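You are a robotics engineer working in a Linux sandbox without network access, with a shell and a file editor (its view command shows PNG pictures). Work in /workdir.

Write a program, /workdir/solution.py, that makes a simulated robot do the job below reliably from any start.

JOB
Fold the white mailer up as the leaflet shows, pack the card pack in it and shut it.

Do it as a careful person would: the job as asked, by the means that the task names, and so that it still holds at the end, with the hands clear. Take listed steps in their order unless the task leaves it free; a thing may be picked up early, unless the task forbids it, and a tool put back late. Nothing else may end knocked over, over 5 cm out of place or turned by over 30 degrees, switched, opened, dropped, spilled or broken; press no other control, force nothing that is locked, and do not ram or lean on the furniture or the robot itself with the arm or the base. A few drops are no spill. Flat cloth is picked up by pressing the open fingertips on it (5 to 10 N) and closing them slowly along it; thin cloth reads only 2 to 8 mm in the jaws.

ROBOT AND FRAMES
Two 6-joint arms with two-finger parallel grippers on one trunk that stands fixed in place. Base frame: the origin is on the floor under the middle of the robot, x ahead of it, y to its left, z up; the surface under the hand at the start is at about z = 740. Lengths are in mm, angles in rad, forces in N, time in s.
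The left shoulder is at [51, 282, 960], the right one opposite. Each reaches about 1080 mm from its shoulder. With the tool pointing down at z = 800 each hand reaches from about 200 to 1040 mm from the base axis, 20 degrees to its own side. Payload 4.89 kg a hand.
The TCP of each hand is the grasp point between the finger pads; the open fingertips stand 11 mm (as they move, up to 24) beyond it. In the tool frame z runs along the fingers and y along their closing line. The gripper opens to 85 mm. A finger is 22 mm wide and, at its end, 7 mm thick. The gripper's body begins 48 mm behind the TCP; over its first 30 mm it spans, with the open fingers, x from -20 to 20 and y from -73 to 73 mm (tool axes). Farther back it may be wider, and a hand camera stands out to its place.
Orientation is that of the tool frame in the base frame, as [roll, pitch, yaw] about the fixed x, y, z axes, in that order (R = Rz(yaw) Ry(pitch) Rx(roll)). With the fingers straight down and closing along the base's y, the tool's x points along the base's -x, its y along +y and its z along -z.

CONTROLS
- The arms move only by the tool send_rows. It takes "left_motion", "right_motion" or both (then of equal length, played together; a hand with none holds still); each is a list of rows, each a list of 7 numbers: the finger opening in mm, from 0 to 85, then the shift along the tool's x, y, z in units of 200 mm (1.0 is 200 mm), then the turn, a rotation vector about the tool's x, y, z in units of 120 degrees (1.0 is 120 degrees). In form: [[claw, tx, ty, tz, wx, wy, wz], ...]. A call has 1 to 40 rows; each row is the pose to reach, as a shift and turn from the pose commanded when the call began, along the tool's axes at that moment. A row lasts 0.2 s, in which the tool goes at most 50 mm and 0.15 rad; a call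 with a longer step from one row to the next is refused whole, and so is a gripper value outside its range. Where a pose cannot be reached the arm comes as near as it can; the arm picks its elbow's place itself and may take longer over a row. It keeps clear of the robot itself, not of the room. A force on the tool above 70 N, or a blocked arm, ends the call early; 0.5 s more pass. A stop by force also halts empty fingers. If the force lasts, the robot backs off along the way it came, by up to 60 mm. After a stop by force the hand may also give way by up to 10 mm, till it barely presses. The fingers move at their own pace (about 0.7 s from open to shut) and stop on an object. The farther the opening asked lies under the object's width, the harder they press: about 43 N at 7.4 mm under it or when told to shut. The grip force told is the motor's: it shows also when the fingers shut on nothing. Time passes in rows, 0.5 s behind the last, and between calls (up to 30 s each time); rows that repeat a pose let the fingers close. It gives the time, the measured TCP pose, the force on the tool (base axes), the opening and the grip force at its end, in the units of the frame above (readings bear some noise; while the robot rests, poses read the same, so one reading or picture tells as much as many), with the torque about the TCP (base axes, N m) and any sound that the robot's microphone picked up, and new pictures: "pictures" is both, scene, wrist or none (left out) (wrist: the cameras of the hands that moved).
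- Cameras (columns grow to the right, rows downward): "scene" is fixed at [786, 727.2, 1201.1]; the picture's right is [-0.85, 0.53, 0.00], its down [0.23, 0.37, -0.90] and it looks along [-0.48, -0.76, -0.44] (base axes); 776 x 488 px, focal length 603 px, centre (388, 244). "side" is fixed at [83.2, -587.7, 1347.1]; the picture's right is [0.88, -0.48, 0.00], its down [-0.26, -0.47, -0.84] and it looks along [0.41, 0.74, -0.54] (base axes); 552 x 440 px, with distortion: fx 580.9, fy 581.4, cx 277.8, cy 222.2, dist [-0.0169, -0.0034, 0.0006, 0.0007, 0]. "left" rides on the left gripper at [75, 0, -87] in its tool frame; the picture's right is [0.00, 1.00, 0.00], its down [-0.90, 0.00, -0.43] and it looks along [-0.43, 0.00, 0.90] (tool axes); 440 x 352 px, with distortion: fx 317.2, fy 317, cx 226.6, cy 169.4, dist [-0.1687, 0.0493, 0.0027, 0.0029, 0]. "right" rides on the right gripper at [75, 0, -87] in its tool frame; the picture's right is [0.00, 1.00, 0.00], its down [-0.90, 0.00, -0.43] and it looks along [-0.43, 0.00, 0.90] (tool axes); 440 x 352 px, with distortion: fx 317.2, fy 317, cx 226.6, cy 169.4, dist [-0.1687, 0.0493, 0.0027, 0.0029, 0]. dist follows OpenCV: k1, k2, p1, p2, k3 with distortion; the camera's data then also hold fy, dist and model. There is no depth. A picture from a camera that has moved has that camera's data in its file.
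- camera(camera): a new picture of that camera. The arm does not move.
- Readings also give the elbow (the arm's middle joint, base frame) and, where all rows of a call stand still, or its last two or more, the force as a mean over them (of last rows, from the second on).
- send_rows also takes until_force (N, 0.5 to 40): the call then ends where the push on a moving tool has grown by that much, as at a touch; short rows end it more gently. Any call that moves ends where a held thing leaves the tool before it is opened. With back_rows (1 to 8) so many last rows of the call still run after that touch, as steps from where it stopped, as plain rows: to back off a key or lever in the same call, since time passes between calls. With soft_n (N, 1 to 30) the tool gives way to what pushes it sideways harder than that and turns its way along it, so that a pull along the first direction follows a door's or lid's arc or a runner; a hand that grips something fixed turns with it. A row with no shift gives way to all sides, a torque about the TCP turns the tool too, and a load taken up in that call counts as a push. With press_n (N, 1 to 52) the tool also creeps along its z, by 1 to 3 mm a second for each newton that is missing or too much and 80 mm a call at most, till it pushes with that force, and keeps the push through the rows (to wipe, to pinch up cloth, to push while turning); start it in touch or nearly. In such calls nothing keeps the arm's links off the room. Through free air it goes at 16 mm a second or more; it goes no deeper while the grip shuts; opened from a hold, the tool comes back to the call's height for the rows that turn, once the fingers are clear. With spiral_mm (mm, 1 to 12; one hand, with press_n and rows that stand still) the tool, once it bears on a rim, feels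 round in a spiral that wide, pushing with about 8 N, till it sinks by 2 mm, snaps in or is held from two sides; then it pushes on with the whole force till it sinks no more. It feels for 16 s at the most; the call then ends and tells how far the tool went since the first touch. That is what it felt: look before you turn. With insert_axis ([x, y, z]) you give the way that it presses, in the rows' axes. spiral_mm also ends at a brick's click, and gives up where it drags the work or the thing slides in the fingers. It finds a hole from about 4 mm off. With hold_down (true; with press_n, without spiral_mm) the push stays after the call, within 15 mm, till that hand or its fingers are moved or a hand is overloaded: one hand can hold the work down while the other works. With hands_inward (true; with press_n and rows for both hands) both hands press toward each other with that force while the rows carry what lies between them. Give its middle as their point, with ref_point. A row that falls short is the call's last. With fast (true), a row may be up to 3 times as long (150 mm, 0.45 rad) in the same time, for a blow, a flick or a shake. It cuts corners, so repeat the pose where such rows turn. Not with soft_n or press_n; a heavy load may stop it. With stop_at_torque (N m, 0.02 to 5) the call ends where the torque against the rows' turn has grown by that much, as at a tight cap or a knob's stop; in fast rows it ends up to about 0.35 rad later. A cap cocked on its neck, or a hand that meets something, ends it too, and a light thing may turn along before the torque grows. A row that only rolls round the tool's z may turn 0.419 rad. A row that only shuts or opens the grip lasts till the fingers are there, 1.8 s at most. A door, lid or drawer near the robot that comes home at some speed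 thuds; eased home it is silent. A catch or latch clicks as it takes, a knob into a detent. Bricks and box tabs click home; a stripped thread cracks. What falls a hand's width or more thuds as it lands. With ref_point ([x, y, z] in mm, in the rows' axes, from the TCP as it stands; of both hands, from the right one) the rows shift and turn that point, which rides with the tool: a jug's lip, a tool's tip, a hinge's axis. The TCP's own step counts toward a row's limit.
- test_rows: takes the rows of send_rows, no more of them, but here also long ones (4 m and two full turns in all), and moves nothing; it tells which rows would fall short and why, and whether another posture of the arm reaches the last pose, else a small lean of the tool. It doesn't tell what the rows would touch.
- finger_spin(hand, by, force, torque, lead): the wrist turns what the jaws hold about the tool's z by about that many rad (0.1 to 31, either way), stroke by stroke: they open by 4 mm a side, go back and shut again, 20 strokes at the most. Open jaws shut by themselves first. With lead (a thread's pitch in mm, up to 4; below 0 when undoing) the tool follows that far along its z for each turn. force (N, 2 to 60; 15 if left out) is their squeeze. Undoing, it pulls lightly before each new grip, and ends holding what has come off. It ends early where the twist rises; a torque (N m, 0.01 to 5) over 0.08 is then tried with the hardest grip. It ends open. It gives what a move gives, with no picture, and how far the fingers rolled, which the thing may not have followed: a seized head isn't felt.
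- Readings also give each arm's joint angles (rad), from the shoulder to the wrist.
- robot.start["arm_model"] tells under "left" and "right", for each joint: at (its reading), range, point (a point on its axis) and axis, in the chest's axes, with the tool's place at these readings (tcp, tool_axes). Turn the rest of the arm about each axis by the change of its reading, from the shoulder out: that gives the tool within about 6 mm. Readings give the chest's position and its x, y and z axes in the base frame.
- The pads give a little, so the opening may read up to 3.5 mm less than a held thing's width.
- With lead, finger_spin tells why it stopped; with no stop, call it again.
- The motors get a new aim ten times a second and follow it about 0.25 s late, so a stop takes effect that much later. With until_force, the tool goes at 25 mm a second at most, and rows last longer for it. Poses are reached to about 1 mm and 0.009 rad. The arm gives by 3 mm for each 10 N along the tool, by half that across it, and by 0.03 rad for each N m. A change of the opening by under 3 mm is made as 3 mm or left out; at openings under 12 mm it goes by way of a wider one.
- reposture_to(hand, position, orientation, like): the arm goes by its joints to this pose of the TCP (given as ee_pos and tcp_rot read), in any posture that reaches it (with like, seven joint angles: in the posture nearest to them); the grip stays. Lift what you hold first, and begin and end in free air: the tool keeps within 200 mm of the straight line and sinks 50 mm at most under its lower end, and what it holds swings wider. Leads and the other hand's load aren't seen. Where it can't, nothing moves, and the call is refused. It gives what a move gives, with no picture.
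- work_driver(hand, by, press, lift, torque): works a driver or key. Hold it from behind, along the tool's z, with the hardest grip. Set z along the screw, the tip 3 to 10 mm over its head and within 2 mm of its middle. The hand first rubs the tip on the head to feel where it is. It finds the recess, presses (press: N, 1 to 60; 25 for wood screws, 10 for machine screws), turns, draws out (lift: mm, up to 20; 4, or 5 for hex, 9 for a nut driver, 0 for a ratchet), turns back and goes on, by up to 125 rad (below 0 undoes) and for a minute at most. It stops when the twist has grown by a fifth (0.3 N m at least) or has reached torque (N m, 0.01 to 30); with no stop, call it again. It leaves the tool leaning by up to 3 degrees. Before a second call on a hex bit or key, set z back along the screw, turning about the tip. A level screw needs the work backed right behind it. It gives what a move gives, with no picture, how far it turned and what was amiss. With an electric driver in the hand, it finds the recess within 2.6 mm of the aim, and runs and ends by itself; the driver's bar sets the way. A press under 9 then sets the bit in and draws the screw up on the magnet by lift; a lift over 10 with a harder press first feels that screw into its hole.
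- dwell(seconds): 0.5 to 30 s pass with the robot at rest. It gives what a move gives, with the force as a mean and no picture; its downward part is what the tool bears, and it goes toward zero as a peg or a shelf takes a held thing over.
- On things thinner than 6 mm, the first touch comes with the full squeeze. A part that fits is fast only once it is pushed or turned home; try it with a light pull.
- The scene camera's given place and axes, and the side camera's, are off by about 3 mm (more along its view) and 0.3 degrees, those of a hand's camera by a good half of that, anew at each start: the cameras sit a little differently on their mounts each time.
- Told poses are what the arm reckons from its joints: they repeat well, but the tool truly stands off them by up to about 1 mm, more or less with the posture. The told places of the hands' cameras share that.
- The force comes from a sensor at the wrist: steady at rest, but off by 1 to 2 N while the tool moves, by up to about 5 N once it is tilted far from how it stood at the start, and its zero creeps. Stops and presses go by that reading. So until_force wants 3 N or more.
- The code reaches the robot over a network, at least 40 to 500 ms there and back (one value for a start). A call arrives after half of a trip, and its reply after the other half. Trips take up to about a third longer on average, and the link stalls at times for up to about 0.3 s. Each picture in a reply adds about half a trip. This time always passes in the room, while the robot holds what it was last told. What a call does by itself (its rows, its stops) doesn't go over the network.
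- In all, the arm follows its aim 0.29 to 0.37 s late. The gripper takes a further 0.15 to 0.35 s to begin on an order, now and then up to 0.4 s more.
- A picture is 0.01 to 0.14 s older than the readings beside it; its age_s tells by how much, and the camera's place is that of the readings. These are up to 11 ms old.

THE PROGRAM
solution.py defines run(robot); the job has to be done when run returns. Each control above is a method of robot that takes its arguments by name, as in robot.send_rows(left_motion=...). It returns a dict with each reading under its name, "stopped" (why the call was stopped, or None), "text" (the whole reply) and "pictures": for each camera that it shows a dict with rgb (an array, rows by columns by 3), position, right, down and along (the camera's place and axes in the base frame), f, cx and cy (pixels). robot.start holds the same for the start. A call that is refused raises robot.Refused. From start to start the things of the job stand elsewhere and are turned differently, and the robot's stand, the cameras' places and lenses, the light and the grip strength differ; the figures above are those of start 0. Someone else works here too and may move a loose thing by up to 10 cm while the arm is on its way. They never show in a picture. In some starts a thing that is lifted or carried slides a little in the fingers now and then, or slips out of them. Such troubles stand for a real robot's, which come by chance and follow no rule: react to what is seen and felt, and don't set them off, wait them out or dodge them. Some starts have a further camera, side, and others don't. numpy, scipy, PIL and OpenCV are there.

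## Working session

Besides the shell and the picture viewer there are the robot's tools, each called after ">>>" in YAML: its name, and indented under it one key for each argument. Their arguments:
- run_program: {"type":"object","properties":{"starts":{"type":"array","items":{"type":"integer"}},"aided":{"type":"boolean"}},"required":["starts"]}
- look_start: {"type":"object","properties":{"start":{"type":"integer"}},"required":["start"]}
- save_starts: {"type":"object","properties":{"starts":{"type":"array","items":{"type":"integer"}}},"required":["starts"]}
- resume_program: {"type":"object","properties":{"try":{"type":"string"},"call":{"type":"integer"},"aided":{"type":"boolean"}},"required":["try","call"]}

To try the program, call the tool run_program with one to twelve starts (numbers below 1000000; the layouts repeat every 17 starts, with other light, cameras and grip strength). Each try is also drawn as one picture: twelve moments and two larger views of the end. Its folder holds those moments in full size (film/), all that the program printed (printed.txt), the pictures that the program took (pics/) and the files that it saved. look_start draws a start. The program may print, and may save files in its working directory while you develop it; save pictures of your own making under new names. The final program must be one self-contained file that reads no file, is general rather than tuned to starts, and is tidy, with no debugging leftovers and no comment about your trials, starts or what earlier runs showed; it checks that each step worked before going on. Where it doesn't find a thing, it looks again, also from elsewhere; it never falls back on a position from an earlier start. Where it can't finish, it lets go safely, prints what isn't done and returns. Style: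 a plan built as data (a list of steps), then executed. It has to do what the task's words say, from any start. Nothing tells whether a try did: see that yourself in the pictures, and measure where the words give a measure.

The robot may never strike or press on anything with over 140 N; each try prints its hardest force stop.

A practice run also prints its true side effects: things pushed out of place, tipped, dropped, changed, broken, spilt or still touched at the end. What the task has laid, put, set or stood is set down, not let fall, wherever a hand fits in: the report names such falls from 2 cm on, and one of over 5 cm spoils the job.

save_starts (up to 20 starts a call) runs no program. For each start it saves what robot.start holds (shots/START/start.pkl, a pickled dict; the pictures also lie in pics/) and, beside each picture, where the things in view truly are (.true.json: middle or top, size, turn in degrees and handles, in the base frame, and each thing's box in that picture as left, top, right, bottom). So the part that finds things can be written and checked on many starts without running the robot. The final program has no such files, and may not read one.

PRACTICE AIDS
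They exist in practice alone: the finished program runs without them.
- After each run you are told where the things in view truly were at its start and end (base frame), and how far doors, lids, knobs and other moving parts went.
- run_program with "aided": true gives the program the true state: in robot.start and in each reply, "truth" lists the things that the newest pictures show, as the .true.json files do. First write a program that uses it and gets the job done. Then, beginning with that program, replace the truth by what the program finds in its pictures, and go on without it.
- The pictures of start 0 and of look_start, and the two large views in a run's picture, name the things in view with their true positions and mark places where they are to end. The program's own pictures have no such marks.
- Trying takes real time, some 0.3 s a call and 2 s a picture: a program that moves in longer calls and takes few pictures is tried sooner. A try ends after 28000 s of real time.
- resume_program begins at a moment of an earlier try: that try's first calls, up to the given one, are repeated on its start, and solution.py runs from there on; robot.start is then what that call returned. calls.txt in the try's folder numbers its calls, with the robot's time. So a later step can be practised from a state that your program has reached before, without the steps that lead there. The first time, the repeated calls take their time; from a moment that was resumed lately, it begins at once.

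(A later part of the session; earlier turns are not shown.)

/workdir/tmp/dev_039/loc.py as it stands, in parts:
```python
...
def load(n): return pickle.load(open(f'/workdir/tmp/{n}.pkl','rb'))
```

>>> resume_program:
  try: "019_start13"
  call: 34
  aided: true

```text
start 13: the program ran to its end; ended at 390 s after 126 calls; force stops 0; side effects: none; picture: runs/040_start13/film.png
truly, at the start (base frame, mm): white mailer middle [439.0, 173.0, 741.0], turned -93.0 degrees; card pack middle [502.0, -143.0, 752.0], turned -71.0 degrees; white mailer inside top [443.0, 173.0, 742.0], turned -93.0 degrees; white mailer right lid wing middle [584.0, 71.0, 741.0], turned to 0.0 degrees (shut 90.0, open 0.0); white mailer right back ear middle [506.0, 64.0, 741.0], turned to 0.0 degrees (shut 90.0, open 0.0); white mailer right inner wall middle [431.0, 13.0, 741.0], turned to 0.0 degrees (shut 90.0, open 0.0); white mailer left inner wall middle [447.0, 333.0, 741.0], turned to 0.0 degrees (shut 90.0, open 0.0); white mailer right wall top middle [432.0, 38.0, 741.0], turned to -0.0 degrees (shut 90.0, open 0.0); white mailer left wall top middle [446.0, 308.0, 741.0], turned to -0.0 degrees (shut 90.0, open 0.0); white mailer left back ear middle [517.0, 274.0, 741.0], turned to 0.0 degrees (shut 90.0, open 0.0); white mailer right outer wall middle [433.0, 64.0, 741.0], turned to -0.0 degrees (shut 90.0, open 0.0); mailer leaflet middle [818.0, 147.0, 873.0], turned -109.0 degrees; white mailer tuck flap middle [657.0, 162.0, 741.0], turned to -0.0 degrees (shut 90.0, open 0.0); white mailer left outer wall middle [444.0, 282.0, 741.0], turned to -0.0 degrees (shut 90.0, open 0.0); white mailer lid middle [586.0, 166.0, 741.0], turned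 to -0.0 degrees (shut 90.0, open 0.0); white mailer left lid wing middle [593.0, 260.0, 741.0], turned to 0.0 degrees (shut 90.0, open 0.0)
truly, at the end (base frame, mm): white mailer middle [441.0, 174.0, 741.0], turned -93.0 degrees; card pack middle [502.0, -143.0, 752.0], turned -71.0 degrees; white mailer inside top [445.0, 174.0, 742.0], turned -93.0 degrees; white mailer right lid wing middle [487.0, 76.0, 840.0], turned to 0.1 degrees (shut 90.0, open 0.0); white mailer left lid wing middle [498.0, 265.0, 840.0], turned to 0.4 degrees (shut 90.0, open 0.0); white mailer right wall top middle [436.0, 90.0, 788.0], turned to 88.6 degrees (shut 90.0, open 0.0); white mailer left wall top middle [445.0, 257.0, 788.0], turned to 87.9 degrees (shut 90.0, open 0.0); white mailer right outer wall middle [436.0, 88.0, 765.0], turned to 89.4 degrees (shut 90.0, open 0.0); white mailer left outer wall middle [446.0, 260.0, 765.0], turned to 89.4 degrees (shut 90.0, open 0.0); white mailer left front ear middle [416.0, 259.0, 763.0], turned to 89.4 degrees (shut 90.0, open 0.0); white mailer right inner wall middle [436.0, 93.0, 765.0], turned to 90.5 degrees (shut 90.0, open 0.0); white mailer left inner wall middle [445.0, 255.0, 765.0], turned to 91.2 degrees (shut 90.0, open 0.0); white mailer left back ear middle [475.0, 256.0, 763.0], turned to 89.4 degrees (shut 90.0, open 0.0); white mailer tuck flap middle [493.0, 171.0, 908.0], turned to 0.4 degrees (shut 90.0, open 0.0); white mailer lid middle [492.0, 171.0, 838.0], turned to 0.1 degrees (shut 90.0, open 0.0); white mailer front wall middle [389.0, 177.0, 764.0], turned to 89.0 degrees (shut 90.0, open 0.0)
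truly, parts that move: white mailer right lid wing turns from 90 (shut) to 0 (open) degrees: 0 at the start, 0 to 0.2 on the way, 0.1 at the end; white mailer right back ear turns from 90 (shut) to 0 (open) degrees: 0 at the start, -66.4 to 158.6 on the way, 89.4 at the end; white mailer right inner wall turns from 90 (shut) to 0 (open) degrees: 0 at the start, 0 to 106.8 on the way, 90.5 at the end; white mailer left inner wall turns from 90 (shut) to 0 (open) degrees: 0 at the start, 0 to 104.8 on the way, 91.2 at the end; white mailer right wall top turns from 90 (shut) to 0 (open) degrees: -0 at the start, -0 to 99.3 on the way, 88.6 at the end; white mailer left wall top turns from 90 (shut) to 0 (open) degrees: -0 at the start, -0.9 to 103.2 on the way, 87.9 at the end; white mailer left back ear turns from 90 (shut) to 0 (open) degrees: 0 at the start, -66.4 to 162.5 on the way, 89.4 at the end; white mailer right outer wall turns from 90 (shut) to 0 (open) degrees: -0 at the start, -0.3 to 90.5 on the way, 89.4 at the end
440.0, 175.0, 746.0] -3.0 F=92 B=89 lfe=83 rfe=90 lbe=86 rbe=90 rO=90 rT=73 rI=106 F [0 2 1] [-1 -4  0] w 2 7 stopped in row 7 (right hand): the held thing left the tool; the commanded pose is now the measured onet: 299.2 stopped in row 14 (right hand): the held thing left the tool; the commanded pose is now the measured onet: 300.3
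[17 squeezed] t=303 [440.0, 174.0, 746.0] -3.0 F=92 B=89 lfe=83 rfe=90 lbe=86 rbe=90 rO=90 rT=73 rI=107 F [0 0 1] [ 0 -1  1] w 2 6
[18 stroked] t=306 [440.0, 175.0, 741.0] -3.0 F=89 B=89 lfe=83 rfe=90 lbe=86 rbe=90 rO=90 rT=85 rI=96 F [ 0  1 -3] [ 0 -2  5] w 2 6
[19 touch] t=314 [440.0, 175.0, 741.0] -3.0 F=89 B=89 lfe=83 rfe=89 lbe=86 rbe=89 rO=89 rT=89 rI=90 F [0 1 0] [0 0 1] w 2 0 heard: click
[20 pressed] t=316 [440.0, 175.0, 741.0] -3.0 F=89 B=89 lfe=83 rfe=89 lbe=86 rbe=89 rO=89 rT=89 rI=90 F [0 1 0] [-2  0  7] w 2 0
[21 roll_side] t=324 [440.0, 175.0, 741.0] -3.0 lfe=83 rfe=89 lbe=86 rbe=89 rO=89 rT=89 rI=90 F [0 0 0] [ 0 -1 -1] w 34 0
[22 under] t=340 [441.0, 174.0, 752.0] -3.0 F=89 B=89 lfe=83 rfe=89 lbe=86 rbe=89 lO=8 rO=89 lT=4 rT=89 lI=3 rI=90 F [0 0 1] [ 3 -1  0] w 0 2
[23 raised] t=349 [440.0, 175.0, 741.0] -3.0 F=89 B=89 lfe=86 rfe=89 rbe=89 lO=43 rO=89 rT=89 rI=90 F [0 0 1] [ 2 -1  0] w 0 2
[24 up] t=358 [440.0, 174.0, 741.0] -3.0 F=89 lfe=90 rfe=89 lbe=90 rbe=89 lO=90 rO=89 lT=42 rT=89 lI=12 rI=90 F [0 1 2] [ 2 -2  1] w 48 2
[25 rolled] t=366 [441.0, 175.0, 746.0] -3.0 F=92 B=89 lfe=90 rfe=89 lbe=89 rbe=89 lO=90 rO=89 lT=75 rT=89 lI=102 rI=90 F [0 1 0] [ 2 -2  0] w 8 2 stopped in row 14 (left hand): the held thing left the tool; the commanded pose is now the measured onet: 364.8 stopped in row 7 (left hand): the held thing left the tool; the commanded pose is now the measured onet: 365.9
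[26 squeezed] t=368 [441.0, 175.0, 745.0] -3.0 F=91 B=89 lfe=90 rfe=89 lbe=90 rbe=89 lO=90 rO=89 lT=76 rT=89 lI=105 rI=90 F [ 0 -2  0] [2 0 1] w 7 2
[27 stroked] t=371 [441.0, 174.0, 741.0] -3.0 F=89 B=89 lfe=89 rfe=89 lbe=89 rbe=89 lO=90 rO=89 lT=88 rT=89 lI=92 rI=90 F [ 0 -1  9] [ 2  0 -3] w 6 2 heard: click
[28 touch] t=379 [441.0, 174.0, 741.0] -3.0 F=89 lfe=89 rfe=89 lbe=89 rbe=89 lO=89 rO=89 lT=88 rT=89 lI=91 rI=90 F [-1  0  1] [2 0 0] w 0 2
[29 pressed] t=381 [441.0, 174.0, 741.0] -3.0 F=89 lfe=89 rfe=89 lbe=89 rbe=89 lO=89 rO=89 lT=88 rT=89 lI=91 rI=90 F [-2  1  8] [2 0 0] w 0 2
[30 roll_side] t=389 [441.0, 174.0, 741.0] -3.0 lfe=89 rfe=89 lbe=89 rbe=89 lO=89 rO=89 lT=88 rT=89 lI=91 rI=90 F [ 0  0 -1] [ 0 -1  1] w 0 34
```

```bash
cd /workdir; cut -c1-200 runs/040_start13/printed.txt | head -18
```

```text
[1 look] t=96 [444.0, 173.0, 741.0] -2.0  F [0 0 0] [0 0 0] w 0 50
[2 over] t=128 [437.0, 173.0, 741.0] -4.0 F=46 B=162 lbe=-66 rbe=-66 F [-4 -2 34] [ 4 -2  4] w 62 0
[3 back] t=140 [438.0, 173.0, 741.0] -4.0 F=46 B=99 lbe=-36 F [-4 -2 33] [ 0 -1  1] w 62 0
[4 over] t=163 [442.0, 173.0, 741.0] -3.0 F=151 B=99 lfe=-25 rfe=-25 lbe=-36 F [-1 -3 37] [-5 -2  4] w 62 0
[5 front] t=167 [441.0, 174.0, 741.0] -3.0 F=90 B=99 lfe=-11 rfe=-11 lbe=-36 F [ 0 -3 37] [ 0 -1  0] w 62 0
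[6 crease_walls] t=173 [441.0, 173.0, 741.0] -3.0 lfe=-11 rfe=-11 lbe=-36 rbe=-36 F [ 0 -1  0] [-1  0 -1] w 59 0 stopped in row 3 (left hand): the held thing left the tool; the commanded pose is now t
[7 ear] t=190 [441.0, 174.0, 741.0] -3.0 F=89 B=99 lfe=-11 rfe=160 rbe=-36 F [0 1 1] [ 4 -1  1] w 2 0
[8 ear] t=204 [441.0, 174.0, 741.0] -3.0 F=89 B=90 lfe=-11 rfe=85 rbe=159 F [0 1 1] [ 3 -1  1] w 2 0
[9 fold_ears] t=216 [441.0, 173.0, 741.0] -3.0 lfe=-11 rfe=85 lbe=-36 rbe=86 F [0 0 0] [ 0 -1  0] w 34 0
[10 ear] t=233 [439.0, 173.0, 741.0] -3.0 F=89 B=89 lfe=158 rfe=85 lbe=-36 rbe=86 F [1 1 1] [ 1 -1  1] w 0 2
[11 ear] t=246 [439.0, 173.0, 741.0] -3.0 F=89 B=89 lfe=83 rfe=85 lbe=162 rbe=86 F [-1  1  1] [ 1 -1  1] w 0 2
[12 fold_ears] t=258 [439.0, 174.0, 741.0] -3.0 lfe=83 rfe=85 lbe=86 rbe=86 F [0 0 0] [ 0 -1  1] w 0 34
[13 under] t=275 [439.0, 174.0, 752.0] -3.0 F=89 B=89 lfe=83 rfe=85 lbe=86 rbe=86 lO=6 rO=9 rT=4 rI=4 F [0 1 1] [ 3 -1  0] w 2 0
[14 raised] t=283 [439.0, 174.0, 741.0] -3.0 F=89 B=89 lfe=83 rfe=85 lbe=86 rO=43 F [0 1 1] [2 0 1] w 2 0
[15 up] t=292 [439.0, 174.0, 741.0] -3.0 F=89 B=89 lfe=83 rfe=90 lbe=86 rbe=90 rO=90 rT=45 rI=12 F [0 2 0] [ 4 -3  2] w 2 48
[16 rolled] t=300 [440.0, 175.0, 746.0] -3.0 F=92 B=89 lfe=83 rfe=90 lbe=86 rbe=90 rO=90 rT=73 rI=106 F [0 2 1] [-1 -4  0] w 2 7 stopped in row 7 (right hand): the held thing left the tool; the comman
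[17 squeezed] t=303 [440.0, 174.0, 746.0] -3.0 F=92 B=89 lfe=83 rfe=90 lbe=86 rbe=90 rO=90 rT=73 rI=107 F [0 0 1] [ 0 -1  1] w 2 6
[18 stroked] t=306 [440.0, 175.0, 741.0] -3.0 F=89 B=89 lfe=83 rfe=90 lbe=86 rbe=90 rO=90 rT=85 rI=96 F [ 0  1 -3] [ 0 -2  5] w 2 6
```

```bash
cd /workdir; ls shots/0/pics runs/040_start13 runs/040_start13/pics | head -60; python3 - <<'E'
import cv2,numpy as np,glob
T=[cv2.imread(f'shots/{i}/pics/000_left.png') for i in range(12)]
cv2.imwrite('tmp/a.png',np.vstack([np.hstack(T[i:i+4]) for i in range(0,12,4)]))
import json
for i in range(17):
    for c in ('scene','side'):
        try: t=json.load(open(f'shots/{i}/pics/000_{c}.true.json'))
        except: continue
        t=t if isinstance(t,list) else t['things']
        print(i,c,[(x['name'],x.get('size')) for x in t if x['name'] in('white mailer','card pack','white mailer lid')]); break
E
```

```text
runs/040_start13:
calls.txt
film
film.png
n01_look.png
n02_over.png
n03_back.png
n04_over.png
n05_front.png
n06_crease_walls.png
n07_ear.png
n08_ear.png
n09_fold_ears.png
n10_ear.png
n11_ear.png
n12_fold_ears.png
n13_under.png
n14_raised.png
n15_up.png
n16_rolled.png
n17_squeezed.png
n18_stroked.png
n19_touch.png
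n20_pressed.png
n21_roll_side.png
n22_under.png
n23_raised.png
n24_up.png
n25_rolled.png
n26_squeezed.png
n27_stroked.png
n28_touch.png
n29_pressed.png
n30_roll_side.png
pics
printed.txt
solution.py

runs/040_start13/pics:
051_side.json
051_side.png
052_side.json
052_side.png
061_side.json
061_side.png
066_side.json
066_side.png
072_side.json
072_side.png
074_side.json
074_side.png
078_side.json
078_side.png
086_side.json
086_side.png
092_side.json
092_side.png
099_side.json
099_side.png
108_side.json
0 scene [('white mailer', [171.0, 102.0, 2.0]), ('card pack', [92.0, 56.0, 24.0]), ('white mailer lid', None)]
1 scene [('white mailer', [171.0, 102.0, 2.0]), ('card pack', [92.0, 56.0, 24.0]), ('white mailer lid', None)]
2 scene [('white mailer', [171.0, 102.0, 2.0]), ('card pack', [92.0, 56.0, 24.0]), ('white mailer lid', None)]
3 scene [('white mailer', [171.0, 102.0, 2.0]), ('card pack', [92.0, 56.0, 24.0]), ('white mailer lid', None)]
4 scene [('white mailer', [171.0, 102.0, 2.0]), ('card pack', [92.0, 56.0, 24.0]), ('white mailer lid', None)]
5 scene [('white mailer', [171.0, 102.0, 2.0]), ('card pack', [92.0, 56.0, 24.0]), ('white mailer lid', None)]
6 scene [('white mailer', [171.0, 102.0, 2.0]), ('card pack', [92.0, 56.0, 24.0]), ('white mailer lid', None)]
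7 scene [('white mailer', [171.0, 102.0, 2.0]), ('card pack', [92.0, 56.0, 24.0]), ('white mailer lid', None)]
8 scene [('white mailer', [171.0, 102.0, 2.0]), ('card pack', [92.0, 56.0, 24.0]), ('white mailer lid', None)]
9 scene [('white mailer', [171.0, 102.0, 2.0]), ('card pack', [92.0, 56.0, 24.0]), ('white mailer lid', None)]
10 scene [('white mailer', [171.0, 102.0, 2.0]), ('card pack', [92.0, 56.0, 24.0]), ('white mailer lid', None)]
11 scene [('white mailer', [171.0, 102.0, 2.0]), ('card pack', [92.0, 56.0, 24.0]), ('white mailer lid', None)]
12 scene [('white mailer', [171.0, 102.0, 2.0]), ('card pack', [92.0, 56.0, 24.0]), ('white mailer lid', None)]
13 scene [('white mailer', [171.0, 102.0, 2.0]), ('card pack', [92.0, 56.0, 24.0]), ('white mailer lid', None)]
14 scene [('white mailer', [171.0, 102.0, 2.0]), ('card pack', [92.0, 56.0, 24.0]), ('white mailer lid', None)]
15 scene [('white mailer', [171.0, 102.0, 2.0]), ('card pack', [92.0, 56.0, 24.0]), ('white mailer lid', None)]
16 scene [('white mailer', [171.0, 102.0, 2.0]), ('card pack', [92.0, 56.0, 24.0]), ('white mailer lid', None)]
```

View /workdir/tmp/a.png

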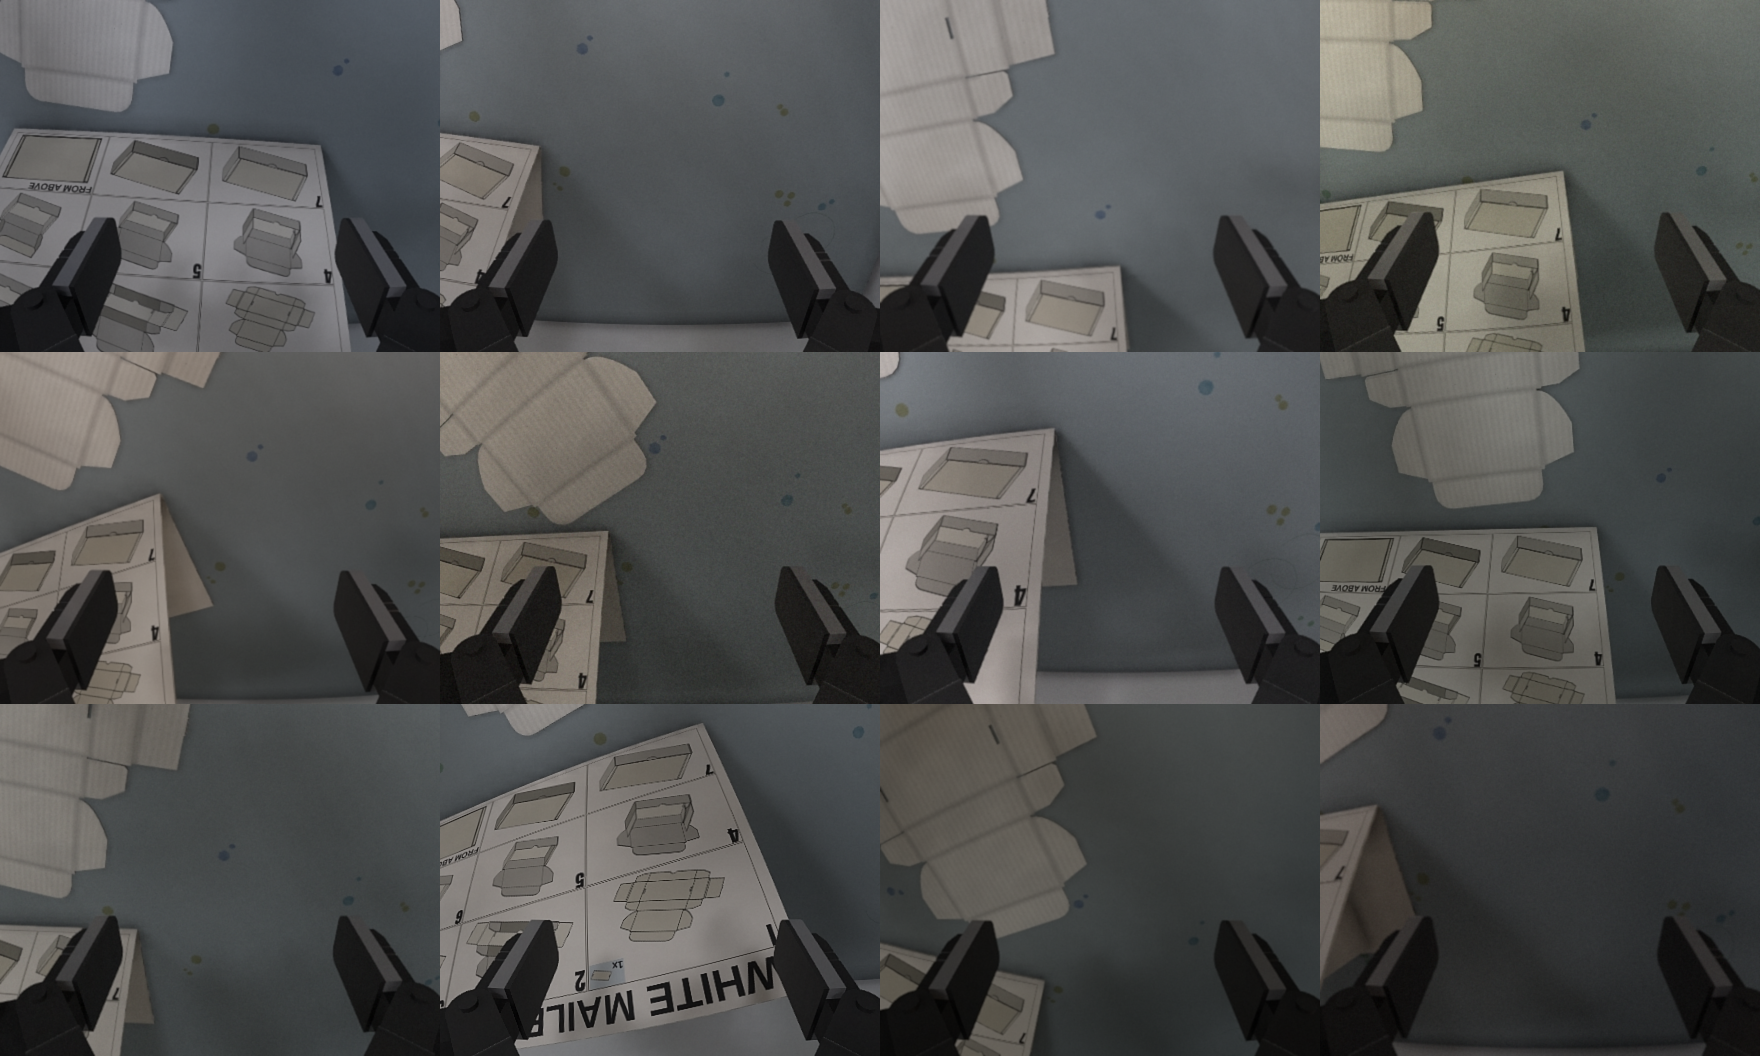

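```bash
cd /workdir; cat dev/loc.py; cat tmp/t2.py; sed -n 150,200p dev/sim.py; cat shots/0/pics/000_left.json; python3 - <<'E'
import pickle
s=pickle.load(open('shots/0/start.pkl','rb'))
print(s.keys()); print({k:(v if k!='rgb' else v.shape) for k,v in s['pictures']['left'].items()})
E
```

```text
import sys,time,pickle; sys.path.insert(0,'/workdir/dev')
import sim
for f in('p1_core','p3_steps','p4_lid'): exec(compile(open(f'/workdir/dev/{f}.py').read(),f,'exec'))
class Job:
    def __init__(s,robot,err=(0,0,0)): s.robot=robot; s.arms=Arms(robot); s.err=err; s.look()
    def note(s,t):
        if getattr(s,'verbose',0): s.robot.report(t)
    def look(s):
        st=s.robot.reply()['state']; s.site=Site(st['c'][0]+s.err[0],st['c'][1]+s.err[1],st['yaw']+s.err[2]); s.angle=st['ang']; s.pack=Site(*st['pack'][0][:2],st['pack'][1])
def do(job,f,*a,save=None,trace=40):
    job.look(); job.robot.film=[]; job.robot.trace=trace; job.robot.peak={}
    try: f(job,*a)
    except Trouble as e: print('TROUBLE',e)
    print('  peak',' '.join(f'{n}={p:.0f}' for n,p in job.robot.peak.items() if p>job.robot.ang(n)+8)); job.robot.report(f.__name__)
    if save: r=job.robot; r._f=None; pickle.dump(job,open(f'/workdir/tmp/{save}.pkl','wb'))
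def load(n): return pickle.load(open(f'/workdir/tmp/{n}.pkl','rb'))
exec(open('dev/loc.py').read())
ang=dict(F=90,B=90,lfe=90,rfe=90,lbe=90,rbe=90,lO=90,rO=90,lT=90,rT=90,lI=90,rI=90)
job=Job(sim.Sim(mupad=0.55,ang=ang)); park(job,LEFT,RIGHT); job.verbose=1
do(job,pack_in,save='packed'); print(job.robot.reply()['state']['pack'])
do(job,fold_lid_flaps,save='flaps'); job.robot.sheet('tmp/b.png',views=((-140,20),),centre=(400,130,850),scale=0.8,n=20,cols=5,size=(300,220))
do(job,shut_lid,save='shut');job.robot.sheet('tmp/c.png',views=((-90,5),),centre=(370,130,830),scale=1.1,n=20,cols=5,size=(300,220))
        s.hits={}; s.near={}
    def faces(s):
        if not hasattr(s,'_f') or s._f is None:
            s._f={}
            for g in range(s.m.ngeom):
                k=s.m.geom_dataid[g]
                if k<0: continue
                V=s.m.mesh_vert[s.m.mesh_vertadr[k]:][:s.m.mesh_vertnum[k]].astype(float)*1000; H=ConvexHull(V); E=np.unique(H.equations.round(3),axis=0)
                s._f[g]=(V,[(e[:3],np.nonzero(np.abs(V@e[:3]+e[3])<0.25)[0]) for e in E])
        return s._f
    def draw(s,frame,view,centre,scale=1.0,size=(400,300)):
        az,el=np.radians(view); e=np.array([np.cos(el)*np.cos(az),np.cos(el)*np.sin(az),np.sin(el)]); r=np.array([-np.sin(az),np.cos(az),0]); C=np.array([r,-np.cross(e,r),e])
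        W,H=size; img=np.full((H,W,3),(150,130,110),np.uint8); zb=np.full((H,W),-1e9); tag,X,Rm=frame
        for g,(V,FF) in s.faces().items():
            R=Rm[g].reshape(3,3); P=((V@R.T+X[g]*1000)-centre)@C.T*scale+[W/2,H/2,0]; n=s.gn[g]
            col=np.array((90,90,230) if n.startswith('left') else (90,200,90) if n.startswith('right') else (120,120,120) if n in('beam','leaflet') else (200,150,0) if n=='pack' else (255,255,255))
            for nn,ix in FF:
                N=C@R@nn
                if N[2]<1e-3 or len(ix)<3: continue
                hull=cv2.convexHull(np.round(P[ix,:2]).astype(np.int32)); x,y,w,h=cv2.boundingRect(hull); x0,y0,x1,y1=max(x,0),max(y,0),min(x+w,W),min(y+h,H)
                if x0>=x1 or y0>=y1: continue
                m=np.zeros((y1-y0,x1-x0),np.uint8); cv2.fillConvexPoly(m,hull-[x0,y0],1); cv2.polylines(m,[hull-[x0,y0]],True,2)
                yy,xx=np.mgrid[y0:y1,x0:x1]; p=P[ix[0]]; z=np.clip(p[2]-(N[0]*(xx-p[0])+N[1]*(yy-p[1]))/N[2],P[ix,2].min(),P[ix,2].max()); k=(m>0)&(z>zb[y0:y1,x0:x1])
                zb[y0:y1,x0:x1][k]=z[k]; sh=0.6+0.4*abs(N@[.35,-.5,.79]); img[y0:y1,x0:x1][k]=np.where((m[k]==2)[:,None],col*0.35,col*sh)
        cv2.putText(img,tag,(3,12),0,0.4,(0,255,255)); return img
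    def sheet(s,path,views=((-120,25),),centre=(380,130,800),scale=1.0,n=12,cols=4,size=(320,240)):
        fr=s.film if len(s.film)<=n else [s.film[int(i)] for i in np.linspace(0,len(s.film)-1,n)]
        T=[s.draw(f,v,np.array(centre,float),scale,size) for f in fr for v in views]; T+=[T[0]*0]*(-len(T)%cols)
        cv2.imwrite(path,np.vstack([np.hstack(T[i:i+cols]) for i in range(0,len(T),cols)]))
{"position": [477.7, 252.9, 1134.4], "right": [0.0009, 1.0, -0.0007], "down": [0.9032, -0.0004, 0.4295], "along": [0.4295, -0.0011, -0.9032], "f": 317.2, "cx": 226.6, "cy": 169.4, "fy": 317.0, "dist": [-0.1687, 0.0493, 0.0027, 0.0029, 0], "model": "radial", "age_s": 0.055}dict_keys(['stopped', 'text', 't', 'left_ee_pos', 'left_tcp_rot', 'left_contact_force', 'left_torque', 'left_width', 'left_finger_force', 'left_joint angles', 'left_elbow', 'right_ee_pos', 'right_tcp_rot', 'right_contact_force', 'right_torque', 'right_width', 'right_finger_force', 'right_joint angles', 'right_elbow', 'chest position', 'chest axes', 'pictures', 'arm_model'])
{'position': array([ 477.7,  252.9, 1134.4]), 'right': array([ 9.e-04,  1.e+00, -7.e-04]), 'down': array([ 9.032e-01, -4.000e-04,  4.295e-01]), 'along': array([ 0.4295, -0.0011, -0.9032]), 'f': 317.2, 'cx': 226.6, 'cy': 169.4, 'fy': 317.0, 'dist': array([-0.1687,  0.0493,  0.0027,  0.0029,  0.    ]), 'model': 'radial', 'age_s': 0.055, 'rgb': (352, 440, 3)}
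```

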